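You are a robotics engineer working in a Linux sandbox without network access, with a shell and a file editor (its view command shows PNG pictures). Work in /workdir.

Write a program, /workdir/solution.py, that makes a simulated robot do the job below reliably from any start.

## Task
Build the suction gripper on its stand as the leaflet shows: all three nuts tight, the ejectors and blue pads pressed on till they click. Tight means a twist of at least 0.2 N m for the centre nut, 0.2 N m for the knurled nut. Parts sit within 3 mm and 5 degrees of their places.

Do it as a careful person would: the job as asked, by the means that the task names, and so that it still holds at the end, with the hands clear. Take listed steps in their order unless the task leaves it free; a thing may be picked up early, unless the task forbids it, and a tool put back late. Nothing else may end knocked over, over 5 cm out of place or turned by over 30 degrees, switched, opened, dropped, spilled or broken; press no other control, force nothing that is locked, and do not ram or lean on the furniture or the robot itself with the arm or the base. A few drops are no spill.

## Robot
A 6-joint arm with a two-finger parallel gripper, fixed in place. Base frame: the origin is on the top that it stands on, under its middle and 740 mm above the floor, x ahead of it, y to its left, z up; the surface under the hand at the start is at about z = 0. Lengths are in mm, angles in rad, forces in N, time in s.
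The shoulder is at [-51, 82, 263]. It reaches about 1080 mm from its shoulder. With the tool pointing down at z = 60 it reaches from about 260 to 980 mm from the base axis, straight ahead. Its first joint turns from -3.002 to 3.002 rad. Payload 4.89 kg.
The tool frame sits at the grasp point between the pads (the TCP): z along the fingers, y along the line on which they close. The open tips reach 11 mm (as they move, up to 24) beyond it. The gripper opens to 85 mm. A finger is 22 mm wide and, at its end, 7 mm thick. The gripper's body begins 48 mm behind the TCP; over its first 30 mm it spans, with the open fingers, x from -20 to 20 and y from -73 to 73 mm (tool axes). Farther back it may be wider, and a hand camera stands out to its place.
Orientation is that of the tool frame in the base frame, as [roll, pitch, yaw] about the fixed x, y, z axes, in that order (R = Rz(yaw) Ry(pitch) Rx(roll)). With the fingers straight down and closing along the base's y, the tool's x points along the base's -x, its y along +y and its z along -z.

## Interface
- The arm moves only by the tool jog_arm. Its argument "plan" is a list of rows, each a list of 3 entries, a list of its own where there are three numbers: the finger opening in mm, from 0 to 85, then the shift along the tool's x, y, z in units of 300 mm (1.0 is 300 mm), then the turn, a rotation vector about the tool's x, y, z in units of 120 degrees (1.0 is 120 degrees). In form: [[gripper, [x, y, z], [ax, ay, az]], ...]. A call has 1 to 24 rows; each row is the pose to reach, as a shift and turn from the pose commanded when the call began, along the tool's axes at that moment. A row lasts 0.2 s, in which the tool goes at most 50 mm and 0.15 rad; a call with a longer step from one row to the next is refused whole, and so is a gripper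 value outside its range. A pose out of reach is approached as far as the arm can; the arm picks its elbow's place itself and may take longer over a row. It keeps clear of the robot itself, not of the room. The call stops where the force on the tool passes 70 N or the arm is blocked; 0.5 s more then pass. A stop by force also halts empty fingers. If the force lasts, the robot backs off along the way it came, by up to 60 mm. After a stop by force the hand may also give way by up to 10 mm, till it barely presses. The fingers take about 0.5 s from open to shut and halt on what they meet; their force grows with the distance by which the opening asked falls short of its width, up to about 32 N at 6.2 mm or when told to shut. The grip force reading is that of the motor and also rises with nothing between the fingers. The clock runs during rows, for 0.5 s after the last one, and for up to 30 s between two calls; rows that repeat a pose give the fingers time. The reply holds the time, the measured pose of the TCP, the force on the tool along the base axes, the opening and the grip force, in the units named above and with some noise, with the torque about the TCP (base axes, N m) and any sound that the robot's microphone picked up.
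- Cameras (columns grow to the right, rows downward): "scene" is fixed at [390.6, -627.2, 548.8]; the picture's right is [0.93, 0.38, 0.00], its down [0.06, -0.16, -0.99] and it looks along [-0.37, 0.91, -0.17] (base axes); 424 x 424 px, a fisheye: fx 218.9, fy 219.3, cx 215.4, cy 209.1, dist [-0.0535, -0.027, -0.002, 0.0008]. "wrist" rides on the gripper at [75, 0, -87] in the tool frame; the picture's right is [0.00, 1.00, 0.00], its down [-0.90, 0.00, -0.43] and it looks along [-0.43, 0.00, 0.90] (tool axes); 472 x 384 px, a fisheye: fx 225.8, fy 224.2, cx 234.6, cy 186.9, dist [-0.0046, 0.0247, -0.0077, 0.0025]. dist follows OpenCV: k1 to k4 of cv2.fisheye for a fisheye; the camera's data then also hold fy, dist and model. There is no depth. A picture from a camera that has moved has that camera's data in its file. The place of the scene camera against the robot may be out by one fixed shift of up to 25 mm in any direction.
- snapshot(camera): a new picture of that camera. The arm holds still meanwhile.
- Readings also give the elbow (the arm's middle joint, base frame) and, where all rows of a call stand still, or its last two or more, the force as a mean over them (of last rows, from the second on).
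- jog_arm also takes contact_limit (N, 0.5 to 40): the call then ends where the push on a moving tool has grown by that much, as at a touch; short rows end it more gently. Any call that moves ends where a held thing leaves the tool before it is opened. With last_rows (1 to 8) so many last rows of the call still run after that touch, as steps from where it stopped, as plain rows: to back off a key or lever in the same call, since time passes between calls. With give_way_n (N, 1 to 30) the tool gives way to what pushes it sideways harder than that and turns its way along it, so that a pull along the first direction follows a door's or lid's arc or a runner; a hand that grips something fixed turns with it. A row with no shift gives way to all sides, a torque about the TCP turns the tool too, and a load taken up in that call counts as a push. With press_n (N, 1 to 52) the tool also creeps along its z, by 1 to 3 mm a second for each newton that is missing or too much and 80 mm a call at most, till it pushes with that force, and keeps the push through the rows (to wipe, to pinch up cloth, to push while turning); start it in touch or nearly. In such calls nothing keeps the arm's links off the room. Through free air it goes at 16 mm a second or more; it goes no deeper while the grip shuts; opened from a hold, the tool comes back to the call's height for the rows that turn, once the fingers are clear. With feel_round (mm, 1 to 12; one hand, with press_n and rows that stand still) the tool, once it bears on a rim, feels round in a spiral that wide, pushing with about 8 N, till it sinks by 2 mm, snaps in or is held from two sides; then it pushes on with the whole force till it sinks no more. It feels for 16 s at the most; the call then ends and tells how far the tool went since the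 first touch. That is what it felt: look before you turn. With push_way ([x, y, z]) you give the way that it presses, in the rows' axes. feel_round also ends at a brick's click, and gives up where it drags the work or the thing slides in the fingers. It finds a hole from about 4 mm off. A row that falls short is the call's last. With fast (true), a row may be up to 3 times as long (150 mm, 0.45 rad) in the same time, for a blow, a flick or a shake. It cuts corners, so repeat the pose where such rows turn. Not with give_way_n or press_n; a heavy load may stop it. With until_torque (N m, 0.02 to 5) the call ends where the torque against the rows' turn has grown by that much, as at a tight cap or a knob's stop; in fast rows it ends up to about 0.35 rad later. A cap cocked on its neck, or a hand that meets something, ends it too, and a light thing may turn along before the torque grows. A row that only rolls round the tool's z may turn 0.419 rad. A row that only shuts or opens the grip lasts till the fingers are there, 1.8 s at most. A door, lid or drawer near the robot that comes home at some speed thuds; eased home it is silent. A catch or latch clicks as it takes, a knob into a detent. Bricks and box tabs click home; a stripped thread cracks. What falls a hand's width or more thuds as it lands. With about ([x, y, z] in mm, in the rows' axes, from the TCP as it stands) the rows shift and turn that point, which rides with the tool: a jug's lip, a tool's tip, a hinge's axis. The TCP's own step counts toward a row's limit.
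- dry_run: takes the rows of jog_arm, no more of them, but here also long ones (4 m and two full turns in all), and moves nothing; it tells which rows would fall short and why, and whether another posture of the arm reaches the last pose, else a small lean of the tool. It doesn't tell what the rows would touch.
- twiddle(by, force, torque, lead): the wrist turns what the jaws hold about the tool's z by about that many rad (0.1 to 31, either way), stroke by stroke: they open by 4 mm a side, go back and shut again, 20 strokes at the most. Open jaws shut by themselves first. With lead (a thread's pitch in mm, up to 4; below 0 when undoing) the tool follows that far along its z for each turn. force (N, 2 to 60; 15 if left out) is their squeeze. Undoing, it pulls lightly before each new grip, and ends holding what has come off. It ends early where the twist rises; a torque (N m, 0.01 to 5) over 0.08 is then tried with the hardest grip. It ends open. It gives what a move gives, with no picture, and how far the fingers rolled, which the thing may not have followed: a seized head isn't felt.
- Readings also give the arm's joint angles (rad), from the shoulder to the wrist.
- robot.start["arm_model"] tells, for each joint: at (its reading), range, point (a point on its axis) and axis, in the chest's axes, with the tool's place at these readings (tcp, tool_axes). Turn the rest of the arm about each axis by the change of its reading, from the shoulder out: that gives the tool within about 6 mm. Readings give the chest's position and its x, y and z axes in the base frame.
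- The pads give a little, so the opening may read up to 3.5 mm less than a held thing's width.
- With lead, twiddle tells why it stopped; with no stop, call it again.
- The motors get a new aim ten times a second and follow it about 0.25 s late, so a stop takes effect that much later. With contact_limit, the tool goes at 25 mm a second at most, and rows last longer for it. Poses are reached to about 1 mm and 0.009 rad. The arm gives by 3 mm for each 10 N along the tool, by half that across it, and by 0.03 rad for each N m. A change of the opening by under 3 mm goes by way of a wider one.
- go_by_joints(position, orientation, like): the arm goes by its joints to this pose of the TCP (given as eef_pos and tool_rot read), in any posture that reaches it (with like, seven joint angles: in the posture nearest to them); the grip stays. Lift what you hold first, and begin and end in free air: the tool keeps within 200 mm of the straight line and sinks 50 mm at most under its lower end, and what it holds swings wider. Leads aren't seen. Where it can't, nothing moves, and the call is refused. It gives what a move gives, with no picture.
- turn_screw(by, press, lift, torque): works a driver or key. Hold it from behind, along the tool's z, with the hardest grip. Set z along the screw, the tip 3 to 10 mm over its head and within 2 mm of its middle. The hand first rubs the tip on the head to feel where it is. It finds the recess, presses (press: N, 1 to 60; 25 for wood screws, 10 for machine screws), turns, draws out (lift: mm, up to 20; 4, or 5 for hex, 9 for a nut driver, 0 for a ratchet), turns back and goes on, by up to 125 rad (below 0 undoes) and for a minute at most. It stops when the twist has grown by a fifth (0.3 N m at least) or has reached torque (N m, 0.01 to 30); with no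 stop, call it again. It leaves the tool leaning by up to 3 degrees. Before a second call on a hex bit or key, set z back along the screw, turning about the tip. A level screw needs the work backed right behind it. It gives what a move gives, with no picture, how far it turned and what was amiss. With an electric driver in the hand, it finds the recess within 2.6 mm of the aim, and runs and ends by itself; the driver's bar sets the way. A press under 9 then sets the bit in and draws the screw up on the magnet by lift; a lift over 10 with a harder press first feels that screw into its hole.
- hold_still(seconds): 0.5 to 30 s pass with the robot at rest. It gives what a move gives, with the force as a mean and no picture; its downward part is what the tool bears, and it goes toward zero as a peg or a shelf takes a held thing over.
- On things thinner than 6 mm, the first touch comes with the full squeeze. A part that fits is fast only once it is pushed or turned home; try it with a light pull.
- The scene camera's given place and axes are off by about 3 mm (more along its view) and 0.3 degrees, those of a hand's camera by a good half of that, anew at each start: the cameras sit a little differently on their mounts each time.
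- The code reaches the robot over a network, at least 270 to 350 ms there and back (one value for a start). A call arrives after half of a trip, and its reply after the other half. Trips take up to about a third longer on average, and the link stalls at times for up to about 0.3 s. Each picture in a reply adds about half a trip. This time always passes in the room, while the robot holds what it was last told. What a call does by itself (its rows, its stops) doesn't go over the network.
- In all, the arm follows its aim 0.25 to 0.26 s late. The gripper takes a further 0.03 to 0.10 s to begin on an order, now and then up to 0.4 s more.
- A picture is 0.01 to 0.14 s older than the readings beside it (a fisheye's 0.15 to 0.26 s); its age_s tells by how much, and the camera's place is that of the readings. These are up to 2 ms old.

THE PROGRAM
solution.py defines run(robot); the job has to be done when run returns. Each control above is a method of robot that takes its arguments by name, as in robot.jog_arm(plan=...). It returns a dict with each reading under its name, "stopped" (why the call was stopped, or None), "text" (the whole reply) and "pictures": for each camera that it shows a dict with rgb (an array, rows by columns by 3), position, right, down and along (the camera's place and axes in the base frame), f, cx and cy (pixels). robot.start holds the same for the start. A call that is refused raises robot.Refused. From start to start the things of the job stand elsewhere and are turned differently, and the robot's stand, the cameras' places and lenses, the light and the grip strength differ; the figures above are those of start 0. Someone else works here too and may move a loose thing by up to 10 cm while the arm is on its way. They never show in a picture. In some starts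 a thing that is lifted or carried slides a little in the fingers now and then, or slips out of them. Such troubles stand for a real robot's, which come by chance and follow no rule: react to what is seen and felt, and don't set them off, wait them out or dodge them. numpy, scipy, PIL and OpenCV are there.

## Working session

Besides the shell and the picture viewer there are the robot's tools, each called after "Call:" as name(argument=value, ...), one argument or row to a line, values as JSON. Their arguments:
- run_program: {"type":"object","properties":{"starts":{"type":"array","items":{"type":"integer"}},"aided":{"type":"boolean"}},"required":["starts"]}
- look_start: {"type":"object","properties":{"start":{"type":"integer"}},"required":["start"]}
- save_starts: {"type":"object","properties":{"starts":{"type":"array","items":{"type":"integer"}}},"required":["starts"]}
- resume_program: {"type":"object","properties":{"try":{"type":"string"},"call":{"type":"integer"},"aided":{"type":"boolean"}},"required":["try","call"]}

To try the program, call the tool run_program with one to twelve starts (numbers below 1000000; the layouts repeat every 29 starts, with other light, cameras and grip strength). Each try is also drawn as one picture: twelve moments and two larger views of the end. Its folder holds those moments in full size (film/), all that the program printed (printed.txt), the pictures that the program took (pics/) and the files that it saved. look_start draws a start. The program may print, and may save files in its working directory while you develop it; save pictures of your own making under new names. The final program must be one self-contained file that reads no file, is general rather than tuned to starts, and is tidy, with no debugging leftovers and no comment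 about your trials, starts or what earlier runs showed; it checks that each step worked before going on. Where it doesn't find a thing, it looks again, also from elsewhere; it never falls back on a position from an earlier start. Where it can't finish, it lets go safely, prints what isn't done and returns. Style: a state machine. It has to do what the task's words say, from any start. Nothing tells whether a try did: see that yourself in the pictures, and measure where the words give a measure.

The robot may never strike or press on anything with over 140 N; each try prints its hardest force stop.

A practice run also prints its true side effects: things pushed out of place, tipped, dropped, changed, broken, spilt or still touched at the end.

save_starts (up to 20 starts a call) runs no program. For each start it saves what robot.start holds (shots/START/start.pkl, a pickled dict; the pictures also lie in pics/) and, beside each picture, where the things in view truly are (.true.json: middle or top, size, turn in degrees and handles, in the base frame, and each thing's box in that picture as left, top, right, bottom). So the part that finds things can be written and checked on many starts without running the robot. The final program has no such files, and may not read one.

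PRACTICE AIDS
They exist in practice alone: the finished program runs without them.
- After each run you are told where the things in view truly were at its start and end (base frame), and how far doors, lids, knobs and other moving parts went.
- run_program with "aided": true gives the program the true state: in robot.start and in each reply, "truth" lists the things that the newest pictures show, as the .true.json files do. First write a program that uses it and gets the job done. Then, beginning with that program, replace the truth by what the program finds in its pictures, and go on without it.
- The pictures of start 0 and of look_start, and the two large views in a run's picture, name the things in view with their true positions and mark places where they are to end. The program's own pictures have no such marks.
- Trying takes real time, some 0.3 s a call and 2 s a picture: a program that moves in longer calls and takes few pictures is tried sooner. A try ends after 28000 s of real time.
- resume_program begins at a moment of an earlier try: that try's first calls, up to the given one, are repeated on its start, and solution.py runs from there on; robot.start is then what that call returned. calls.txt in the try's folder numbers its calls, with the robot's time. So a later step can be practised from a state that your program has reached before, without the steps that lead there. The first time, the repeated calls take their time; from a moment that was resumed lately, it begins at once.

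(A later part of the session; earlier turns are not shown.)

```bash
cd /workdir && cat dev/p1_geo.py dev/p2_vision.py
```

```text
"""Builds the suction gripper on its stand, in the order of the leaflet.

The hand camera finds the bench, the stand and the parts by fitting edge
models to its pictures.  Each part is fetched, measured in the fingers, put on
with force feedback and checked before the next one is begun.
Units: mm, rad, N, N m.  Poses are 4 x 4 matrices in the base frame.
"""
import contextlib
import dataclasses
import functools
import itertools

import cv2
import numpy as np
from scipy.spatial.transform import Rotation

PI = np.pi
UP = np.array([0.0, 0.0, 1.0])


# ------------------------------------------------------------------ geometry

def unit(v):
    v = np.asarray(v, float)
    return v / np.maximum(np.linalg.norm(v, axis=-1, keepdims=True), 1e-12)


def wrap(angle, period=2 * PI):
    return (angle + period / 2) % period - period / 2


def heading(angle):
    return np.array([np.cos(angle), np.sin(angle), 0.0])


def turn(vector):
    return cv2.Rodrigues(np.asarray(vector, float))[0]


def turn_vector(R):
    return Rotation.from_matrix(R[:3, :3]).as_rotvec()


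def pose(p=(0, 0, 0), R=np.eye(3)):
    T = np.eye(4)
    T[:3, :3], T[:3, 3] = R, p
    return T


def shift(x=0.0, y=0.0, z=0.0):
    return pose((x, y, z))


def spin(x=0.0, y=0.0, z=0.0):
    return pose(R=turn((x, y, z)))


def level(p, yaw):
    return pose(p, turn((0, 0, yaw)))


def inverse(T):
    return pose(-T[:3, :3].T @ T[:3, 3], T[:3, :3].T)


def at(T, points):
    return np.asarray(points, float) @ T[:3, :3].T + T[:3, 3]


def nudged(T, step):
    """T shifted by step[:3] and turned by step[3:], both in its own axes."""
    return T @ pose(step[:3], turn(step[3:]))


def gap(A, B):
    """The step that takes A to B (the inverse of nudged)."""
    D = inverse(A) @ B
    return np.r_[D[:3, 3], turn_vector(D)]


def yaw_of(T):
    return np.arctan2(T[1, 0], T[0, 0])


def tilt_of(T):
    return np.arccos(np.clip(T[2, 2], -1, 1))


def apart(A, B):
    return np.linalg.norm(A[:3, 3] - B[:3, 3])


FLIP = spin(x=PI)


class Solid:
    """Boxes (x0, y0, z0, x1, y1, z1) and, from piece number rods on, upright rods (x, y, z0, z1, r)."""

    def __init__(self, boxes=(), rods=()):
        boxes = np.array(boxes, float).reshape(-1, 6)
        rods = np.array(rods, float).reshape(-1, 5)
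        rod_middle = np.c_[rods[:, :2], rods[:, 2:4].mean(1)]
        rod_half = np.c_[rods[:, 4], rods[:, 4], (rods[:, 3] - rods[:, 2]) / 2]
        self.middle = np.vstack([(boxes[:, :3] + boxes[:, 3:]) / 2, rod_middle])
        self.half = np.vstack([np.abs(boxes[:, 3:] - boxes[:, :3]) / 2, rod_half])
        self.rods = len(boxes)
        self.radius = np.linalg.norm(np.abs(self.middle) + self.half, axis=1).max()
        self.low, self.high = (self.middle - self.half).min(0), (self.middle + self.half).max(0)

    def _offsets(self, points):
        return np.float32(points).T[:, None] - np.float32(self.middle).T[..., None]

    def distances(self, points):
        """Signed distances, a row for each piece and a column for each point."""
        local, half = self._offsets(points), np.float32(self.half).T[..., None]
        x, y, z = np.abs(local) - half
        x[self.rods:] = np.hypot(*local[:2, self.rods:]) - half[0, self.rods:]
        y[self.rods:] = -1e6
        outside = np.maximum(x, 0) ** 2 + np.maximum(y, 0) ** 2 + np.maximum(z, 0) ** 2
        return np.sqrt(outside) + np.minimum(np.maximum(np.maximum(x, y), z), 0)

    def _crossings(self, points, eye, grow):
        """Where the line from each point (0) to the eye (1) enters and leaves each piece."""
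        start, half = self._offsets(points), np.float32(self.half).T[..., None] + grow
        way = np.float32(eye - points + 1e-5).T[:, None]
        middle, span = -start / way, half / np.abs(way)
        first, last = (middle - span).max(0), (middle + span).min(0)
        start, way, radius = start[:2, self.rods:], way[:2], half[0, self.rods:]
        square, along = (way * way).sum(0), (way * start).sum(0)
        root = np.sqrt(np.maximum(along * along - square * ((start * start).sum(0) - radius * radius), 0))
        first[self.rods:] = np.maximum(first[self.rods:], (-along - root) / square)
        last[self.rods:] = np.minimum(last[self.rods:], (-along + root) / square)
        return first, last

    def hides(self, points, eye, margin=1.2):
        """Which points lie behind a piece as seen from the eye."""
        grow = np.where(self.distances(points) < margin + 0.3, np.float32(-0.45), np.float32(margin))
        first, last = self._crossings(points, eye, grow)
        return ((first < last) & (last > 0) & (first < 1)).any(0)

    def covers(self, points, eye):
        """Which points lie within the silhouette as seen from the eye."""
        first, last = self._crossings(points, eye, np.float32(0))
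        return (first < last).any(0)

    def skins(self, spacing):
        """For each piece, points on its surface about that far apart."""
        for i, (middle, half) in enumerate(zip(self.middle, self.half)):
            steps = [np.linspace(-1, 1, int(np.ceil(2 * h / spacing)) + 1) for h in half]
            grid = np.stack(np.meshgrid(*steps), -1).reshape(-1, 3)
            grid = grid[np.abs(grid).max(1) > 0.999]
            if i >= self.rods:
                grid[:, :2] = unit(grid[:, :2]) * np.abs(grid[:, :2]).max(1, keepdims=True)
            yield middle + grid * half

    def skin(self, spacing):
        return np.vstack(list(self.skins(spacing)))


def block(half_x, half_y, z0, z1, x=0.0, y=0.0):
    return (x - half_x, y - half_y, z0, x + half_x, y + half_y, z1)


def tip_reach(opening):
    """How far the finger tips reach beyond the TCP at this opening."""
    return 24.3 - 57.15 * (1 - np.sqrt(1 - (opening / 114.3 - 0.1) ** 2))


def gripper_solid(opening, grow=0.0):
    """The fingers, their links and the palm in the tool frame, grown outward by so much."""
    inner, outer, tip = opening / 2, opening / 2 + grow, tip_reach(opening)
    finger, link = 11 + grow, 20 + grow
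    boxes = [(-link, -45, -78, link, 45, -48)]
    for side in (-1, 1):
        boxes += [(-finger, side * inner, tip - 38, finger, side * (outer + 7.5), tip),
                  (-finger, side * inner, tip - 38, finger, side * (outer + 14), tip - 20),
                  (-link, side * (inner - 2), tip - 58, link, side * (outer + 30), tip - 38),
                  (-link, side * 10, -78, link, side * max(outer + 31, 62), tip - 56)]
    return Solid(boxes)


@functools.lru_cache(maxsize=None)
def gripper_points(opening, grow=0.0):
    """Points on the gripper's surface, closer together on the fingers."""
    solid = gripper_solid(opening, grow)
    return np.vstack([fine if i in (1, 5) else coarse
                      for i, (fine, coarse) in enumerate(zip(solid.skins(4.5), solid.skins(9)))])


class Kinematics:
    """The six-joint arm, with its lengths taken from the robot's own model.
    With its wrist flipped it reaches nearer to its base, but less far."""

    def __init__(self, start):
        model = start["arm_model"]
        real = [0, 1, 3, 4, 5, 6]
        points = np.array(model["point"])[real] + start["chest position"]
        tcp = np.array(model["tcp"]) + start["chest position"]
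        side = np.array(model["axis"][1])
        self.limits = np.array(model["range"])[real]
        self.hub = points[0]
        self.offsets = (points - self.hub) @ side
        links = np.diff(points, axis=0)
        links = np.linalg.norm(links - np.outer(links @ side, side), axis=1)
        self.upper, self.fore = links[1:3]
        self.wrist = abs((points[5] - points[4]) @ model["axis"][5])
        self.hand = np.linalg.norm(np.cross(tcp - points[4], model["axis"][5]))
        self.flipped = False

    @contextlib.contextmanager
    def posture(self, flipped):
        """Reckons with that posture of the wrist for a while."""
        real, self.flipped = self.flipped, flipped
        try:
            yield
        finally:
            self.flipped = real

    def coordinates(self, T):
        """Pan, the wrist's reach and height, its pitch, its yaw and the roll."""
        z = T[:3, 2]
        centre = T[:3, 3] - self.hand * z - self.hub
        distance = np.hypot(*centre[:2])
        if distance < self.offsets[4] + 5:
            return None
        pan = np.arctan2(centre[1], centre[0]) - np.arcsin(self.offsets[4] / distance)
        out, side = heading(pan), heading(pan + PI / 2)
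        pitch = np.arctan2(-z @ out, -z[2])
        back = np.sin(pitch) * UP - np.cos(pitch) * out
        roll = np.arctan2(T[:3, 0] @ np.cross(z, back), T[:3, 0] @ back)
        yaw = np.arccos(np.clip(z @ side, -1, 1))
        angles = (pitch + PI, -yaw, wrap(roll + PI)) if self.flipped else (pitch, yaw, roll)
        return np.array([pan, centre @ out, centre[2], *angles])

    def tool(self, coordinates):
        pan, reach, height, pitch, yaw, roll = coordinates
        out, side = heading(pan), heading(pan + PI / 2)
        back = np.sin(pitch) * UP - np.cos(pitch) * out
        z = np.cos(yaw) * side - np.sin(yaw) * (np.sin(pitch) * out + np.cos(pitch) * UP)
        x = np.cos(roll) * back + np.sin(roll) * np.cross(z, back)
        centre = self.hub + reach * out + self.offsets[4] * side + height * UP
        return pose(centre + self.hand * z, np.column_stack([x, np.cross(z, x), z]))

    def joints(self, T):
        """The joint angles for this tool pose, or None if it is out of reach."""
        coordinates = self.coordinates(T)
        if coordinates is None:
            return None
        pan, reach, height, pitch, yaw, roll = coordinates
        reach -= self.wrist * np.cos(pitch)
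        height += self.wrist * np.sin(pitch)
        bend = (reach ** 2 + height ** 2 - self.upper ** 2 - self.fore ** 2) \
            / (2 * self.upper * self.fore)
        if abs(bend) > 1:
            return None
        elbow = np.arccos(bend)
        lift = np.arctan2(reach, height) - np.arctan2(
            self.fore * np.sin(elbow), self.upper + self.fore * bend)
        q = np.array([pan, lift, elbow, lift + elbow - pitch, yaw, roll])
        spare = np.array([0.05, 0.05, 0.04, 0.05, 0.05, 0.04])
        inside = (q > self.limits[:, 0] + spare) & (q < self.limits[:, 1] - spare)
        return q if inside.all() and 0.22 < elbow < 2.72 and 0.3 < abs(yaw) < PI - 0.3 else None

    def spheres(self, q):
        """Centres and radii of seven spheres for each link: the pedestal, the shoulder,
        the upper arm, the elbow, the forearm and the two of the wrist."""
        out, side = heading(q[0]), heading(q[0] + PI / 2)

        def along(angle):
            return np.sin(angle) * out + np.cos(angle) * UP

        elbow = self.hub + self.upper * along(q[1])
        wrist = elbow + self.fore * along(q[1] + q[2])
        forward = along(q[1] + q[2] - q[3] + PI / 2)
        upper, fore, hand = (self.offsets[i] * side for i in (1, 2, 4))
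        links = [(self.hub - 160 * UP, self.hub + 20 * UP, 64), (self.hub, self.hub + upper, 64),
                 (self.hub + upper + (elbow - self.hub) * 0.2, elbow + upper, 64),
                 (elbow + upper * 1.1, elbow + fore, 64), (elbow + fore, wrist + fore, 52),
                 (wrist - 20 * side, wrist + hand, 48),
                 (wrist + hand - 25 * forward, wrist + hand + self.wrist * forward, 48)]
        steps = np.linspace(0, 1, 7)[:, None]
        return np.array([np.c_[a + steps * (b - a), np.full(7, radius)] for a, b, radius in links])


# -------------------------------------------------------------------- vision

ANY = (0, 0, 0)
LIGHT, PALE, DARK = (0.5, 0.3, 0.2), (0.7, -0.2, 0.4), (-0.25, -0.5, -0.25)
RED, GREEN, BLUE, GOLD = (0.5, -0.7, -0.1), (-1.0, 1.0, 0.0), (-0.3, -0.5, 0.8), (0.4, 0.3, -0.8)
HOLE = (-0.8, -0.1, -0.1)


def circle(z, radius, x=0.0, y=0.0):
    """Points, tangents and outward directions."""
    count = int(np.clip(4 * radius, 14, 80))
    out = np.array([heading(2 * PI * i / count) for i in range(count)])
    return (x, y, z) + radius * out, np.cross(UP, out), out


def segment(begin, end):
    """Points and tangents."""
    begin, end = np.array(begin, float), np.array(end, float)
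    length, along = np.linalg.norm(end - begin), unit(end - begin)
    steps = np.linspace(2, length - 2, int(np.clip(length / 2, 8, 60)))
    return begin + steps[:, None] * along, np.tile(along, (len(steps), 1))


class Shape:
    """A solid and the edges that it shows.  A cue is the mix of red, green and
    blue in which the inner side of an edge is the brighter one."""

    def __init__(self, boxes=(), rods=()):
        self.solid = Solid(boxes, rods)
        self.tops, self.corners, self.flanks = np.zeros((0, 14)), np.zeros((0, 9)), np.zeros((0, 7))

    def skin(self):
        return self.solid.skin(7)

    @staticmethod
    def _rows(table, *columns):
        count = len(columns[0])
        return np.vstack([table, np.hstack([np.broadcast_to(c, (count, np.shape(c)[-1])) for c in columns])])

    def ring(self, z, radius, cue, x=0.0, y=0.0, wall=0.0, face=1):
        """A circle on a top face (or, at -1, a bottom face), with a wall of that height behind it."""
        self.tops = self._rows(self.tops, *circle(z, radius, x, y), cue, [wall, face])
        return self

    def line(self, begin, end, out, cue, wall=0.0):
        self.tops = self._rows(self.tops, *segment(begin, end), out, cue, [wall, 1])
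        return self

    def rim(self, z, half_x, half_y, cue, wall=0.0):
        """A rectangle round a top face, with a wall of that height under it."""
        for s in (-1, 1):
            self.line((s * half_x, -half_y, z), (s * half_x, half_y, z), (s, 0, 0), cue, wall)
            self.line((-half_x, s * half_y, z), (half_x, s * half_y, z), (0, s, 0), cue, wall)
        return self

    def flank(self, z0, z1, radius, cue, x=0.0, y=0.0):
        """The two sides of an upright rod."""
        heights = np.linspace(z0, z1, max(3, int((z1 - z0) / 1.5)))
        self.flanks = self._rows(self.flanks, np.outer(heights, UP) + (x, y, 0), [radius], cue)
        return self

    def silhouette(self, cue, pieces):
        """The outline of these pieces of the solid, from whatever side it is seen."""
        for i in pieces:
            (x, y, z), half = self.solid.middle[i], self.solid.half[i]
            if i >= self.solid.rods:
                corners = [circle(z + s * half[2], half[0], x, y)[:2] for s in (-1, 1)]
                if half[2] > 3:
                    self.flank(z - half[2] + 1, z + half[2] - 1, half[0], cue, x, y)
            else:
                ends = [np.array(signs) for signs in itertools.product((-1, 1), repeat=3)]
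                corners = [segment(a * half + (x, y, z), b * half + (x, y, z))
                           for a, b in itertools.combinations(ends, 2) if a @ b == 1]
            for points, along in corners:
                self.corners = self._rows(self.corners, points, along, cue)
        return self

    def _top_edges(self, eye, pixel):
        """A wall that faces the eye has a foot, and a crease that may not show;
        the two are left out where they blur into one."""
        rows = self.tops[unit(eye - self.tops[:, :3])[:, 2] * self.tops[:, 13] > 0.2]
        (wall, face), sight = rows[:, 12:].T, eye - rows[:, :3]
        rows = np.c_[rows[:, :12], np.ones(len(rows))]
        facing = (sight * rows[:, 6:9]).sum(1)
        width = wall * facing / np.hypot(facing, sight[:, 2]) / np.linalg.norm(sight, axis=1) / pixel
        feet, creases = rows[width > 2.8], rows[width > 2.8]
        feet[:, 2] -= (wall * face)[width > 2.8]
        creases[:, 9:] = 0
        return [rows[width < 0.5], feet, creases]

    def _flank_edges(self, eye):
        toward = (eye - self.flanks[:, :3]) * (1, 1, 0)
        ratio = self.flanks[:, 3:4] / np.maximum(np.linalg.norm(toward, axis=1, keepdims=True), 1e-6)
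        seen = ratio[:, 0] < 0.4
        flanks, toward, ratio = self.flanks[seen], unit(toward[seen]), ratio[seen]
        for side in (-1, 1):
            out = ratio * toward + side * np.sqrt(1 - ratio ** 2) * np.cross(UP, toward)
            yield np.column_stack([flanks[:, :3] + flanks[:, 3:4] * out, 0 * out + UP,
                                   out, flanks[:, 4:], np.ones(len(out))])

    def _silhouette_edges(self, eye):
        points = self.corners[:, :3]
        out = unit(np.cross(self.corners[:, 3:6], eye - points))
        left, right = (self.solid.covers(points + s * out, eye) for s in (-0.1, 0.1))
        out[right] *= -1
        return np.column_stack([self.corners[:, :6], out, self.corners[:, 6:], np.ones(len(out))])[left != right]

    def edges(self, eye, pixel):
        """Rows of point, tangent, outward direction, cue and whether the edge has to show."""
        return np.vstack([*self._top_edges(eye, pixel), *self._flank_edges(eye), self._silhouette_edges(eye)])


def given_pose(picture):
    axes = np.column_stack([picture[k] for k in ("right", "down", "along")])
    return pose(picture["position"], Rotation.from_matrix(axes).as_matrix())


class View:
    """One fisheye picture, taken at this tool pose.  mount is the camera's pose on the tool."""

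    def __init__(self, picture, tool, mount, opening):
        self.focal = np.array([picture["f"], picture["fy"]])
        self.centre = np.array([picture["cx"], picture["cy"]])
        self.dist = np.array(picture["dist"])
        self.rgb = np.asarray(picture["rgb"], np.uint8)
        self.tool, self.opening = tool, opening
        self.remount(mount)
        self._slopes = None

    def remount(self, mount):
        self.pose = self.tool @ mount
        self.eye = self.pose[:3, 3]
        self.clear = np.zeros(self.rgb.shape[:2], np.uint8)
        cv2.circle(self.clear, tuple(int(c) for c in self.centre), self.rgb.shape[1] // 2 - 2, 1, -1)
        for skin in gripper_solid(self.opening).skins(20):
            cv2.fillConvexPoly(self.clear, cv2.convexHull(np.int32(self.project(at(self.tool, skin)) + 0.5)), 0)
        self.clear = cv2.erode(self.clear, np.ones((7, 7)), borderValue=0).astype(bool)

    def _stretch(self, angle):
        square, k = angle * angle, self.dist
        return 1 + square * (k[0] + square * (k[1] + square * (k[2] + square * k[3])))

    def project(self, points, camera=None):
        camera = self.pose if camera is None else camera
        q = (points - camera[:3, 3]) @ camera[:3, :3]
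        radius = np.maximum(np.hypot(q[..., 0], q[..., 1]), 1e-9)
        angle = np.minimum(np.arctan2(radius, q[..., 2]), 1.45)
        scale = angle * self._stretch(angle) / radius
        return self.centre + self.focal * q[..., :2] * scale[..., None]

    def rays(self, pixels):
        xy = (np.asarray(pixels, float) - self.centre) / self.focal
        radius = angle = np.maximum(np.linalg.norm(xy, axis=-1, keepdims=True), 1e-9)
        for _ in range(8):
            angle = radius / self._stretch(angle)
        return np.concatenate([xy * np.sin(angle) / radius, np.cos(angle)], -1) @ self.pose[:3, :3].T

    def on_plane(self, pixels, height):
        rays = self.rays(pixels)
        return self.eye + rays * (height - self.eye[2]) / np.minimum(rays[..., 2:], -1e-3)

    def sees(self, points, others=()):
        """Which points are in the picture and behind neither the gripper nor others."""
        pixels = np.clip(np.int32(self.project(points) + 0.5), 0, np.array(self.clear.shape[::-1]) - 1)
        seen = self.clear[pixels[..., 1], pixels[..., 0]]
        for solid, T in others:
            back = inverse(T)
            local, eye = at(back, points[seen]), at(back, self.eye)
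            near = np.linalg.norm(np.cross(unit(local - eye), eye), axis=1) < solid.radius + 2
            if near.any():
                near[near] = solid.hides(local[near], eye)
                seen[seen] = ~near
        return seen

    def colours(self, points):
        return self.sample(self.rgb, self.project(points)).astype(float)

    @staticmethod
    def sample(image, pixels):
        count = pixels.size // 2
        grid = np.resize(pixels.astype(np.float32), (count // 256 + 1, 256, 2))
        values = cv2.remap(image, grid, None, cv2.INTER_CUBIC, borderMode=cv2.BORDER_REPLICATE)
        return values.reshape(-1, 3)[:count].reshape(*pixels.shape[:-1], 3)

    def contrast(self, pixels, normals, cues):
        """Edge strength at pixels (n, m, 2) across normals (n, 2), in grey levels a pixel."""
        if self._slopes is None:
            smooth = cv2.GaussianBlur(self.rgb.astype(np.float32), (0, 0), 0.5)
            self._slopes = [cv2.Scharr(smooth, -1, *d, scale=1 / 32) for d in ((1, 0), (0, 1))]
        slope = sum(self.sample(s, pixels) * normals[:, None, i, None]
                    for i, s in enumerate(self._slopes))
        return np.where(cues.any(1)[:, None], -np.einsum("nmc,nc->nm", slope, cues),
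                        np.sqrt((slope ** 2).mean(2)))


class Outline:
    """The edges of a shape that one view should show, and where it shows them."""

    def __init__(self, shape, T, view, others=()):
        rows = shape.edges(at(inverse(T), view.eye), 1 / view.focal[0])
        rows = rows[view.sees(at(T, rows[:, :3]), [(shape.solid, T), *others])]
        self.view, self.points, self.cues, self.due = view, rows[:, :3], rows[:, 9:12], rows[:, 12] > 0
        self.pixels = view.project(at(T, self.points))
        along = unit(view.project(at(T, self.points + 0.2 * rows[:, 3:6])) - self.pixels)
        out = view.project(at(T, self.points + 0.2 * rows[:, 6:9])) - self.pixels
        normals = along[:, ::-1] * (1, -1)
        self.normals = normals * np.where((normals * out).sum(1) < 0, -1, 1)[:, None]
        self.found, self.weights = self.pixels, np.zeros(len(rows))

    def search(self, reach):
        """Looks that many pixels to each side of every point for its edge."""
        if not len(self.points):
            return self
        pitch = 0.25 if reach < 2.5 else 0.5
        steps = np.arange(-reach - 0.5, reach + 0.51, pitch)
        strength = self.view.contrast(self.pixels[:, None] + steps[:, None] * self.normals[:, None],
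                                      self.normals, self.cues)
        before, here, after = strength[:, :-2], strength[:, 1:-1], strength[:, 2:]
        peaks = np.where((here >= before) & (here > after), np.maximum(here, 0), 0)
        best = (peaks * np.exp(-0.7 * (steps[1:-1] / reach) ** 2)).argmax(1)
        rows = np.arange(len(best))
        before, here, after = before[rows, best], here[rows, best], after[rows, best]
        fine = np.clip(0.5 * (after - before) / np.maximum(2 * here - before - after, 1e-6), -1, 1)
        self.found = self.pixels + (steps[1:-1][best] + pitch * fine)[:, None] * self.normals
        self.weights = np.clip((peaks[rows, best] - 2.5) / 8, 0, 1)
        return self

    def best_shift(self, reach):
        """The share of the outline that meets edges at the best shift within reach, and that shift in pixels."""
        steps = np.arange(-reach, reach + 1, 1.5)
        shifts, due = np.stack(np.meshgrid(steps, steps), -1).reshape(-1, 2), np.flatnonzero(self.due)[::2]
        if len(due) < 6:
            return 0.0, shifts[0]
        strength = self.view.contrast(self.pixels[due, None] + shifts, self.normals[due], self.cues[due])
        shares = np.clip(strength / 10, -0.3, 1).sum(0) / max(len(due), 12)
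        return shares.max(), shifts[shares.argmax()]

    def misses(self, T, camera=None):
        return ((self.view.project(at(T, self.points), camera) - self.found) * self.normals).sum(-1)

    def slopes(self, T, pivot):
        """How the misses change with each of the six steps of a pivot that carries T."""
        moved = np.array([at(pivot @ step @ inverse(pivot) @ T, self.points) for step in SMALL_STEPS])
        return ((self.view.project(moved) - self.pixels) * self.normals).sum(-1).T / SMALL


SMALL = FIXED = 1e-5
SMALL_STEPS = [nudged(np.eye(4), step) for step in SMALL * np.eye(6)]
LOOSE = np.array([20, 20, 20, 0.3, 0.3, 0.3])


def solve(misses, slopes, weights, scale, off, spread):
    """The step that best cancels the misses (pixels), discounting those beyond scale,
    for unknowns that stand at off and are expected within spread of zero."""
    stiffness = (0.5 / np.asarray(spread, float)) ** 2
    step = np.zeros(len(off))
    for _ in range(5):
        trust = weights / (1 + ((misses + slopes @ step) / scale) ** 2) ** 2
        step = -np.linalg.solve(slopes.T @ (trust[:, None] * slopes) + np.diag(stiffness),
                                slopes.T @ (trust * misses) + stiffness * off)
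    return step


def fit(shape, T, views, others=(), spread=LOOSE, reaches=(5, 3, 2, 1.5), pivot=None):
    """The pose near T at which the shape's edges lie on those in the views, and the share
    of its edges found there.  spread is the play in the axes of the pivot, level if not given."""
    pivot = anchor = level(T[:3, 3], yaw_of(T)) if pivot is None else pivot
    carried = inverse(pivot) @ T
    for reach in reaches:
        outlines = [Outline(shape, T, view, others).search(reach) for view in views]
        weights = np.concatenate([o.weights for o in outlines])
        if weights.sum() < 6:
            return T, 0.0
        misses = np.concatenate([o.misses(T) for o in outlines])
        slopes = np.vstack([o.slopes(T, pivot) for o in outlines])
        pivot = nudged(pivot, solve(misses, slopes, weights, 0.55 * reach, gap(anchor, pivot), spread))
        T = pivot @ carried
    hits = np.concatenate([(np.minimum(2 * o.weights, 1) * (np.abs(o.misses(T)) < 0.8))[o.due] for o in outlines])
    return T, hits.sum() / max(len(hits), 25)


def calibrate(shape, T, views, mount):
    """The camera's pose on the tool and the pose of a level shape, from views of it."""
    first_mount, first_T = mount, T
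    spread = np.array([5, 5, 6, 0.006, 0.006, 0.006, 20, 20, FIXED, FIXED, FIXED, 0.2])
    for reach in (8, 6, 4, 3, 2, 1.5, 1.5):
        outlines = [Outline(shape, T, view).search(reach) for view in views]
        misses = np.concatenate([o.misses(T) for o in outlines])
        by_mount = [np.concatenate([o.misses(T, o.view.pose @ step) for o in outlines]) for step in SMALL_STEPS]
        slopes = np.hstack([(np.array(by_mount) - misses).T / SMALL, np.vstack([o.slopes(T, T) for o in outlines])])
        weights = np.concatenate([o.weights for o in outlines])
        step = solve(misses, slopes, weights, 0.55 * reach, np.r_[gap(first_mount, mount), gap(first_T, T)], spread)
        mount, T = nudged(mount, step[:6]), nudged(T, step[6:])
        for view in views:
            view.remount(mount)
    return mount, T, np.average(np.abs(misses) < 0.8, weights=weights)
```

```bash
cd /workdir && cat dev/p3_world.py dev/p4_hand.py dev/p5_parts.py
```

```text
# --------------------------------------------------------- obstacles and ways

class Thing:
    """A shape in its place, with the latest views that show it there."""

    def __init__(self, shape, T, kind=None, views=(), sure=True):
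        self.shape, self.T, self.kind, self.views, self.sure = shape, T, kind, list(views), sure

    def room(self, centres, radii=0.0, cap=40.0):
        """The least distance between this thing and those spheres, up to the cap."""
        solid = self.shape.solid
        local = self.T[:3, :3].T @ (centres.T - self.T[:3, 3:])
        near = np.maximum(solid.low[:, None] - local, local - solid.high[:, None]).max(0) - radii < cap
        if not near.any():
            return cap
        return min(cap, (solid.distances(local[:, near].T).min(0) - (radii + np.zeros(len(near)))[near]).min())


def blockers(things):
    return [(thing.shape.solid, thing.T) for thing in things]


WRIST_SPHERES = np.array([(0, 0, -95, 39), (0, 0, -130, 40), (0, 0, -170, 42), (0, 0, -210, 44),
                          (0, 0, -260, 46), (80, 0, -100, 26), (48, 0, -120, 24)], float)


def spacing(spheres, others):
    return (np.linalg.norm(spheres[:, None, :3] - others[:, :3], axis=2) - spheres[:, 3:] - others[:, 3]).min()


class Planner:
    """Finds ways on which the arm and the points that ride on the tool touch nothing."""

    def __init__(self, kinematics, home):
        self.arm, self.home = kinematics, kinematics.coordinates(home)

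    def body(self, T, points):
        """Spheres that cover the arm at this pose and the places of the points,
        or None if it is out of reach or brings the robot too near to itself."""
        q = self.arm.joints(T)
        if q is None:
            return None
        links = self.arm.spheres(q)
        trunk, forearm, wrist = links[:3].reshape(-1, 4), links[4], links[5:].reshape(-1, 4)
        head = np.c_[at(T, WRIST_SPHERES[:, :3]), WRIST_SPHERES[:, 3]]
        load = np.c_[at(T, points), np.zeros(len(points))]
        hand = np.vstack([head, load[::len(load) // 120 + 1]])
        if spacing(hand, trunk) < 28 or spacing(wrist, trunk) < 15 or spacing(hand, forearm) < 24:
            return None
        return np.vstack([*links[2:], head]) + (0, 0, 0, 3), load[:, :3]

    def each_room(self, T, body, things, caps):
        spheres, load = body
        size = np.sqrt(((load - T[:3, 3]) ** 2).sum(1).max(initial=0))
        for thing, cap in zip(things, caps):
            room = thing.room(spheres[:, :3], spheres[:, 3], cap)
            if len(load) and apart(thing.T, T) < size + thing.shape.solid.radius + cap:
                room = thing.room(load, cap=room)
            yield room

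    def rooms(self, T, points, things):
        body = self.body(T, points)
        return None if body is None else np.array(list(self.each_room(T, body, things, itertools.repeat(40.0))))

    def free(self, T, points, things, least):
        """Whether the pose is in reach, with that much room (one figure, or one for each thing)."""
        body, least = self.body(T, points), np.broadcast_to(least, len(things))
        return body is not None and all(room >= cap for room, cap in zip(self.each_room(T, body, things, least), least))

    def leg(self, a, b, step=45.0):
        """Poses from a (left out) to b, both given as the arm's coordinates."""
        count = 1
        while True:
            poses = [self.arm.tool(a + f * (b - a)) for f in np.linspace(0, 1, count + 1)]
            steps = np.array([gap(A, B) for A, B in zip(poses, poses[1:])])
            need = max(np.linalg.norm(steps[:, :3], axis=1).max(), 320 * np.linalg.norm(steps[:, 3:], axis=1).max()) / step
            if need <= 1:
                return poses[1:]
            count = int(count * need) + 1

    def way(self, A, B, points, things, margin=15.0):
        """Poses that lead from A to B, with a halt at each corner, or None."""
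        a, b = self.arm.coordinates(A), self.arm.coordinates(B)
        end = self.rooms(B, points, things)
        if end is None or a is None:
            return None
        begin = self.rooms(A, points, things)
        least = np.minimum(margin, np.minimum(end, end if begin is None else begin) - 2)

        def clear(c, d, step=15.0):
            poses = self.leg(c, d, step)[:-1 if d is b else None]
            poses = [T for T in poses if begin is not None or apart(T, A) > 60]
            return all(self.free(T, points, things, least) for T in poses)

        for route in itertools.chain(self.routes(a, b), self.grown_routes(a, b, clear)):
            stops = [a, *route, b]
            legs = [(c, d) for c, d in zip(stops, stops[1:]) if np.abs(c - d).max() > 1e-6]
            if all(clear(c, d, step) for step in (60, 15) for c, d in legs):
                return [T for c, d in legs for T in self.leg(c, d) + [self.arm.tool(d)]][:-2] + [B]
        return None

    def routes(self, a, b):
        """The plain routes, lowest first."""
        def raised(c, height, reach):
            via = c.copy()
            via[2] = max(height, c[2])
            via[1] = np.clip(c[1], reach, 700 - 1.5 * via[2] if self.arm.flipped else 860 - 0.3 * via[2])
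            return via

        yield []
        for reach, height in itertools.product((0, 330, 430), (100, 160, 220, 300)):
            up_a, up_b = raised(a, height, reach), raised(b, height, reach)
            yield from ([up_a, up_b], [up_a, np.r_[up_a[:3], up_b[3:]], up_b], [up_a, np.r_[up_b[:3], up_a[3:]], up_b])

    def grown_routes(self, a, b, clear):
        """A route found by growing a tree of random steps from each end till the two meet."""
        random, scale = np.random.default_rng(0), np.array([500, 1, 1, 250, 250, 100])
        trees = [[a]], [[b]]
        for i in range(240):
            tree, other = trees[i % 2], trees[1 - i % 2]
            branch = tree[random.integers(len(tree))]
            pull = self.arm.coordinates(self.arm.tool(branch[-1]) @ shift(z=-60)) if i < 6 else None
            node = branch[-1] + (random.normal(size=6) + (0, 0, 0.7, 0, 0, 0)) * 60 / scale if pull is None else pull
            if not clear(branch[-1], node):
                continue
            tree.append(branch + [node])
            nearest = min(other, key=lambda nodes: np.linalg.norm((nodes[-1] - node) * scale))
            for route in itertools.islice(self.routes(node, nearest[-1]), 0, 13, 6):
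                stops = [node, *route, nearest[-1]]
                if all(clear(c, d, 60) for c, d in zip(stops, stops[1:])):
                    yield (branch + stops + nearest[-2::-1])[::-1 if i % 2 else 1][1:-1]


# ------------------------------------------------------------------ the bench

MAT_LENGTH, MAT_DEPTH = 1280.0, 700.0
MAT = Shape([block(MAT_LENGTH / 2, MAT_DEPTH / 2, -40, 0)]).rim(0, MAT_LENGTH / 2, MAT_DEPTH / 2, GREEN)


def is_green(colours):
    red, green, blue = np.moveaxis(colours, -1, 0)
    return (green > 1.12 * red + 3) & (green > 0.98 * blue) & (green > 45)


def find_mat(views):
    """The pose of the green mat: x along it, y toward its back, where the robot stands."""
    cell, count = 10.0, 300
    steps = (np.arange(count) - (count - 1) / 2) * cell
    points = np.stack([*np.meshgrid(steps, steps), np.zeros((count, count))], -1).reshape(-1, 3)
    green, seen = np.zeros((2, len(points)), bool)
    for view in views:
        near = np.flatnonzero(np.linalg.norm(points - view.eye, axis=1) < 2.6 * view.eye[2])
        near = near[view.sees(points[near])]
        seen[near] = True
        green[near] |= is_green(view.colours(points[near]))
    votes = np.where(green, 1.0, -0.4 * seen).reshape(count, count).astype(np.float32)
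    best = (-np.inf,)
    for degrees in np.arange(0, 180, 1.5):
        matrix = cv2.getRotationMatrix2D(((count - 1) / 2,) * 2, degrees, 1)
        sums = cv2.boxFilter(cv2.warpAffine(votes, matrix, (count, count)), -1,
                             (int(MAT_LENGTH / cell), int(MAT_DEPTH / cell)), normalize=False)
        _, score, _, (column, row) = cv2.minMaxLoc(sums)
        best = max(best, (score, np.radians(degrees), steps[column] - cell / 2, steps[row] - cell / 2))
    score, yaw, x, y = best
    T = level((0, 0, 0), yaw) @ shift(x, y)
    if at(inverse(T), (0, 0, 0))[1] < 0:
        T = T @ spin(z=PI)
    return fit(MAT, T, views, spread=(30, 30, 0.1, 1e-4, 1e-4, 0.03), reaches=(8, 5, 3))[0], score


PANEL = Shape([(-MAT_LENGTH / 2 - 20, MAT_DEPTH / 2 - 5, 0, MAT_LENGTH / 2 + 20, MAT_DEPTH / 2 + 80, 720)])
ROBOT_STAND = Shape([(-150, -235, 76, 150, 140, 100)], [(0, 0, 0, 76, 132), (-100, -180, 100, 1300, 45)])
SLOPE = np.array([0, 0.451, 0.892])
LEAFLET, LEAFLET_ZONE = (Shape([(-half, 0.506 * z + 1, 0, half, 195, z + 19) for z in range(0, 266, 19)])
                         for half in (212, 320))
LEAFLET.line((-210, 0, 0), (210, 0, 0), -SLOPE, (1, 0, 0))
for end in (-1, 1):
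    LEAFLET.line((210 * end, 0, 0), (210 * end, 0, 0) + 200 * SLOPE, (end, 0, 0), (1, 0, 0))


def find_leaflet(mat, views):
    """The pose of the leaflet's lower edge, which stands on the back half of the mat."""
    across, rising = np.linspace(-190, 190, 12), np.linspace(10, 70, 4)
    inside = [(x, 0, 0) + 14 * SLOPE for x in across] + [(x, 0, 0) + s * SLOPE for x in (-198, 198) for s in rising]
    outside = [(x, -12, 0) for x in across] + [(x, 0, 0) + s * SLOPE for x in (-222, 222) for s in rising]
    points, signs = np.array(inside + outside), np.repeat([-1, 1], len(inside))
    poses = [mat @ level((x, y, 0), yaw) for x in range(-300, 301, 10) for y in range(-20, 221, 10)
             for yaw in np.arange(-0.35, 0.36, 0.04)]
    points = np.array([at(T, points) for T in poses])
    scores = sum(((is_green(view.colours(points)) - 0.5) * view.sees(points) * signs).mean(1)
                 for view in views) / len(views)
    T = poses[scores.argmax()]
    board = Shape([(-200, 100, 0, 200, 195, 1)])
    board.tops = LEAFLET.tops
    return fit(board, T, views, spread=(20, 20, 0.1, 1e-4, 1e-4, 0.05), reaches=(6, 4, 2))


# -------------------------------------------------------------------- motion

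def between(A, B, step=45.0, angle=0.135):
    """Poses on the straight way from A (left out) to B."""
    way, vector = B[:3, 3] - A[:3, 3], gap(A, B)[3:]
    count = int(max(np.linalg.norm(way) / step, np.linalg.norm(vector) / angle)) + 1
    return [pose(A[:3, 3] + way * f, A[:3, :3] @ turn(vector * f))
            for f in np.arange(1, count + 1) / count]


WOBBLE = [spin(*[angle] * 3) for angle in (0.014, -0.011, 0.008, -0.005, 0.003, -0.0015, 0)]


class Hand:
    """The robot's controls in terms of poses.  T is the measured pose of the tool
    and aim the commanded one; sure tells whether aim is known exactly."""

    def __init__(self, robot):
        self.robot = robot
        self.opening, self.snapped = 85.0, False
        self.note(robot.start, lost=True)
        self.sightings = []
        self.mount = inverse(self.T) @ given_pose(robot.start["pictures"]["wrist"])
        self.first_view = self.view(robot.start["pictures"]["wrist"])

    def note(self, reply, lost=False):
        self.reply = reply
        self.T = pose(reply["eef_pos"], Rotation.from_euler("xyz", reply["tool_rot"]).as_matrix())
        self.force = np.array(reply.get("mean force", reply["wrist_force"]), float)
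        self.width = reply["width"]
        self.listen(reply)
        if lost:
            self.aim, self.sure = self.T, False
        return reply

    def listen(self, reply):
        sounds = [line for line in reply.get("text", "").splitlines() if line.startswith("heard")]
        self.snapped |= any("snap" in sound or "click" in sound for sound in sounds)

    def rows(self, poses):
        steps = [gap(self.aim, T) for T in poses]
        return [[float(self.opening), (s[:3] / 300).tolist(), (s[3:] / (2 * PI / 3)).tolist()]
                for s in steps]

    def follow(self, poses, **options):
        """Goes through the poses; returns why it was stopped, or None."""
        while poses:
            count = 1
            while count < min(24, len(poses)) and np.linalg.norm(gap(self.aim, poses[count])[3:]) < 2.7:
                count += 1
            batch, poses = poses[:count], poses[count:]
            reply = self.robot.jog_arm(plan=self.rows(batch), **options)
            stop = reply["stopped"] or ("out of reach" if "out of reach" in reply["text"] else None)
            self.aim = batch[-1]
            self.note(reply, lost=bool(stop))
            if stop:
                return stop
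        return None

    def line(self, T, step=45.0, **options):
        return self.follow(between(self.aim, T, step), **options)

    def feel(self, T, limit):
        """Goes slowly to T; tells whether it touched something on the way."""
        return self.line(T, 5.0, contact_limit=limit) is not None

    def settle(self, T, tolerance):
        """Goes to T and shakes the joints loose till the tool stands within that tolerance sideways."""
        self.resync()
        poses = between(self.aim, T, 12.0)
        for shaken in range(3):
            stop, off = self.follow(poses), gap(T, self.T)[:2]
            if stop or np.linalg.norm(off) < tolerance:
                return
            poses = [T @ shift(*-0.8 * off * shaken) @ wobble for wobble in WOBBLE]

    def resync(self):
        """Makes the commanded pose known again; the tool has to be in free air."""
        if not self.sure:
            with contextlib.suppress(self.robot.Refused):
                self.swing(self.aim, self.reply["joint angles"])

    def swing(self, T, joints):
        """Goes to T by the joints, in the posture nearest to those."""
        angles = Rotation.from_matrix(T[:3, :3]).as_euler("xyz")
        self.note(self.robot.go_by_joints(position=T[:3, 3].tolist(), orientation=angles.tolist(), like=list(joints)))
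        self.aim, self.sure = T, True

    def press(self, force, rows, **options):
        """Pushes along the tool, giving way sideways or feeling round."""
        options = options or {"give_way_n": 1.5}
        self.note(self.robot.jog_arm(plan=self.rows([self.aim] * rows), press_n=force, **options), lost=True)

    def twiddle(self, by, **options):
        return self.note(self.robot.twiddle(by=by, **options), lost=True)

    def grip(self, opening):
        self.opening = float(np.clip(opening, 0, 85))
        self.follow([self.aim])

    def rest(self, seconds=0.5):
        self.note(self.robot.hold_still(seconds=seconds))

    def view(self, picture):
        """A picture's own data give the pose of its moment, apart from two fixed shifts
        against the readings: one in the tool's axes and one in the base's."""
        given = given_pose(picture)
        self.sightings.append((self.T, given))
        tools, cameras = np.array(self.sightings[:14]).transpose(1, 0, 2, 3)
        terms = np.vstack([np.hstack([T[:3, :3], np.eye(3)]) for T in tools] + [0.1 * np.eye(6)[3:]])
        shifts = np.linalg.lstsq(terms, np.r_[(cameras - tools)[:, :3, 3].ravel(), 0, 0, 0], rcond=None)[0]
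        twist = Rotation.from_matrix(tools[:, :3, :3].transpose(0, 2, 1) @ cameras[:, :3, :3]).mean()
        tool = shift(*-shifts[3:]) @ given @ inverse(pose(shifts[:3], twist.as_matrix()))
        return View(picture, tool, self.mount, self.width)

    def look(self):
        reply = self.robot.snapshot(camera="wrist")
        self.listen(reply)
        return self.view(reply["pictures"]["wrist"])


# ----------------------------------------------------------------- the parts

SIDES = (-1, 1)
DOWELS, DECK = 19.0, 86.0
BEAM_STUDS, EJECTOR_SEATS, POSTS = 122.0, 64.0, list(itertools.product((-17.0, 17.0), (-51.0, 51.0)))


def drilled(shape, z):
    shape.ring(z, 4.2, HOLE)
    for s in SIDES:
        shape.ring(z, 3.2, HOLE, s * DOWELS)
    return shape


def stand_shape():
    shape = Shape([block(70, 55, 0, 10)], [(0, 0, 10, 40, 27), (0, 0, 40, 50, 31), (0, 0, 50, 97, 3.9)]
                  + [(s * DOWELS, 0, 50, 81, 3) for s in SIDES])
    shape.rim(8.5, 69.8, 54.9, DARK, wall=8.5).ring(50, 30.9, LIGHT, wall=10).flank(53, 93, 3.8, ANY)
    for s in SIDES:
        shape.flank(53, 78, 2.9, ANY, s * DOWELS)
        shape.ring(11.5, 4.6, LIGHT, s * 57, -42).ring(11.5, 4.6, LIGHT, s * 57, 42)
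    return shape


def beam_shape():
    studs = [(s * BEAM_STUDS, 0, 12, 35, 3.9) for s in SIDES]
    dowels = [(s * BEAM_STUDS + t * DOWELS, 0, 12, 19, 2.9) for s in SIDES for t in SIDES]
    pins = [(s * EJECTOR_SEATS + t * 10, 0, 12, 20, 2.4) for s in SIDES for t in SIDES]
    shape = drilled(Shape([block(150, 20, 0, 12)], studs + dowels + pins).rim(11.8, 150, 20, PALE, wall=11.8), 11.8)
    for x, *_ in pins:
        shape.flank(13, 18, 2.35, GOLD, x).ring(19, 2.2, GOLD, x, wall=7)
    return shape


def plate_shape():
    rods = [(x, y, *piece) for x, y in POSTS
            for piece in ((8, 12, 7.5), (12, 31, 4.8), (31, 33, 5.9), (33, 42, 2.8))]
    shape = drilled(Shape([block(28, 62, 0, 8)], rods).rim(7.8, 28, 62, PALE, wall=7.8), 7.8)
    for x, y in POSTS:
        shape.ring(32.8, 5.85, GOLD, x, y, wall=2).flank(36, 40, 2.8, GOLD, x, y)
    return shape


def ejector_shape():
    shape = Shape([block(18.8, 8.9, 0, 24)], [(0, 0, 24, 35.5, 6)] + [(s * 13, 0, 24, 29, 4.6) for s in SIDES])
    shape.silhouette(DARK, [0]).ring(35, 6, (1, 0, 0), wall=11).flank(26, 33, 6, (1, 0, 0))
    return shape.ring(29, 4.6, BLUE, -13).ring(29, 4.6, BLUE, 13)


STAND, BEAM, PLATE, EJECTOR = stand_shape(), beam_shape(), plate_shape(), ejector_shape()
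ADAPTER = drilled(Shape(rods=[(0, 0, 0.2, 19.8, 27.7)]).silhouette(RED, [0]), 19.8)
NUT_RODS = [(0, 0, 5.2, 14, 13.8), (0, 0, 0, 5.2, 7.8)]
CENTRE_NUT = Shape(rods=NUT_RODS).ring(14, 13.7, ANY).ring(14, 4.2, ANY).flank(6, 13, 13.8, ANY)
CENTRE_NUT.ring(5.2, 13.7, ANY, face=-1).ring(0, 4.2, HOLE, face=-1).ring(0, 7.8, ANY, wall=5.2, face=-1)
KNURLED_NUT = Shape(rods=NUT_RODS).silhouette(DARK, [0, 1])
PAD = Shape(rods=[(0, 0, 0, 9, 6.4), (0, 0, 10.3, 11.3, 9.2), (0, 0, 19.3, 20.2, 10.1), (0, 0, 9, 19.3, 7)])
PAD.silhouette(BLUE, [0, 1, 2])


def tray_shape(half_x, half_y, height, boxes):
    shape = Shape([block(half_x, half_y, 0, height), *boxes]).rim(height, half_x, half_y, DARK, wall=height)
    for sx, sy in itertools.product(SIDES, SIDES):
        shape.ring(height + 0.7, 2.9, LIGHT, sx * (half_x - 7), sy * (half_y - 7.3))
    return shape


PLATE_RACK = tray_shape(100, 62, 4, [block(87, 4, 4, 16, y=s * 40) for s in SIDES])
BEAM_REST = tray_shape(99.7, 30, 4, [block(4, 26, 4, 16, x=s * 80) for s in SIDES])
PAD_TRAY = tray_shape(109.4, 54.7, 8, [block(2.2, 2.2, 8, 13, x, s * 30) for x in (-78, -26, 26, 78) for s in SIDES])


def lying(height, lift, roll=0.0, pitch=0.0, turns=1, period=2 * PI):
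    """Poses of a thing that is rolled and pitched about the point at that height
    on its axis, with this point at lift above the mat, in so many turns."""
    return [level((0, 0, lift), period * i / turns) @ spin(y=pitch) @ spin(x=roll) @ shift(z=-height)
            for i in range(turns)]


@dataclasses.dataclass(eq=False)
class Kind:
    """A sort of thing: how it is found, held and put on."""
    name: str
    shape: Shape
    paint: str                          # it shows as a patch of this paint,
    half: tuple                         # of this half size,
    height: float                       # this high over the mat
    count: int = 1
    usual: tuple = (np.eye(4),)         # poses that it lies in, about
    odd: tuple = ()                     # the same when it has toppled
    leans: bool = False                 # whether it may lie aslant on other things
    symmetry: int = 2                   # turns in which it is the same; many if it is round
    faces: tuple = ()                   # (turn, width) of each way to close the fingers on it
    waist: float = 0.0                  # height of the middle of those faces
    depths: tuple = ()                  # how far the tips may go past the waist, best first
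    offsets: tuple = (0,)               # how far off its middle it may be held
    joint: str = "rests"                # rests, screws or snaps
    entry: float = 0.0                  # height over its seat at which it meets the pins

    @property
    def spread(self):
        return np.array([15, 15, 12, 0.3, 0.3, 0.3] if self.leans else [15, 15, FIXED, FIXED, FIXED, 0.3])


def all_round(width):
    return tuple((i * PI / 12, width) for i in range(24))


def slants(height, table):
    return [T for lift, roll, pitch in table for T in lying(height, lift, roll, pitch)]


STANDS = Kind("stand", STAND, "plain", (70, 55), 12)
TRAYS = [Kind("plate rack", PLATE_RACK, "grey", (100, 62), 5), Kind("pad tray", PAD_TRAY, "grey", (109, 55), 8),
         Kind("beam rest", BEAM_REST, "plain", (100, 30), 5)]
ADAPTERS = Kind("flange adapter", ADAPTER, "red", (27, 27), 19, usual=lying(0, 0, turns=10, period=PI),
                faces=all_round(55.5), waist=10, depths=(6, 2, -3), entry=47)
BEAMS = Kind("cross beam", BEAM, "white", (150, 20), 22, leans=True,
             usual=slants(12, [(12, 0, 0), (28, 0, 0), (25, 0, 0.1), (25, 0, -0.1),
                               (24, 0.3, 0), (24, -0.3, 0), (24, 0.6, 0), (24, -0.6, 0)]),
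             faces=((0, 40), (PI, 40)), waist=6, depths=(4, 2.5, 1, -0.5, -2),
             offsets=(0, 10, -10, 20, -20, 32, -32), entry=27)
PLATES = Kind("pad plate", PLATE, "white", (28, 62), 14, count=2, leans=True,
              usual=slants(8, [(8, 0, 0), (22, 0, 0), (18, 0.2, 0), (18, -0.2, 0), (18, 0, 0.3), (18, 0, -0.3)]),
              faces=((PI / 2, 56), (-PI / 2, 56)), waist=4, depths=(2.5, 1, -0.5),
              offsets=(0, 10, -10, 20, -20, 32, -32, 44, -44), entry=23)
NUT = dict(odd=lying(14, 0, roll=PI) + lying(9.6, 13.8, roll=PI / 2, turns=24), symmetry=12, faces=all_round(27.6),
           waist=9.6, depths=(6.5, 4.5, 2.5, 0.5, -1.5), offsets=(0, 4, -4), joint="screws", entry=15)
CENTRE_NUTS = Kind("centre nut", CENTRE_NUT, "white", (13, 13), 14, **NUT)
KNURLED_NUTS = Kind("knurled nut", KNURLED_NUT, "black", (13, 13), 11, count=2, **NUT)
EJECTORS = Kind("ejector", EJECTOR, "navy", (16, 16), 29, count=2, usual=lying(0, 0, turns=8, period=PI),
                odd=lying(14, 9, roll=PI / 2, turns=30) + lying(14, 19, pitch=PI / 2, turns=24),
                faces=((0, 18), (PI, 18), (PI / 2, 37.6), (-PI / 2, 37.6)), waist=13, depths=(7, 4, 1, -3),
                offsets=(0, 5, -5), joint="snaps", entry=8)
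PADS = Kind("pad", PAD, "blue", (10, 10), 20, count=8, symmetry=12,
            odd=lying(20.7, 0, roll=PI) + lying(11.3, 9.3, roll=1.28, turns=18) + lying(11.3, 9.7, roll=1.53, turns=18),
            faces=all_round(20), waist=15, depths=(9, 6.5, 4, 1.5), offsets=(0, 4, -4), joint="snaps", entry=8)
FINDING_ORDER = [BEAMS, PLATES, *TRAYS, ADAPTERS, PADS, EJECTORS, KNURLED_NUTS, CENTRE_NUTS]


class Seat:
    """The place of one part, on the stand or on a part in an earlier seat."""

    def __init__(self, kind, base, x, y, z):
        self.kind, self.base, self.offset = kind, base, shift(x, y, z)
        self.part, self.done, self.setbacks, self.moves = None, False, 0, 0

    @property
    def goal(self):
        return self.base.T @ self.offset

    @property
    def T(self):
        return self.goal if self.part is None else self.part.T


def leaflet_order(stand):
    beam = Seat(BEAMS, stand, 0, 0, 70)
    plates = [Seat(PLATES, beam, s * BEAM_STUDS, 0, 12) for s in SIDES]
    return [Seat(ADAPTERS, stand, 0, 0, 50), beam, Seat(CENTRE_NUTS, stand, 0, 0, 82), *plates,
            *[Seat(KNURLED_NUTS, beam, s * BEAM_STUDS, 0, 20) for s in SIDES],
            *[Seat(EJECTORS, beam, s * EJECTOR_SEATS, 0, 12) for s in SIDES],
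            *[Seat(PADS, plate, x, y, 34) for plate in plates for x, y in POSTS]]
```

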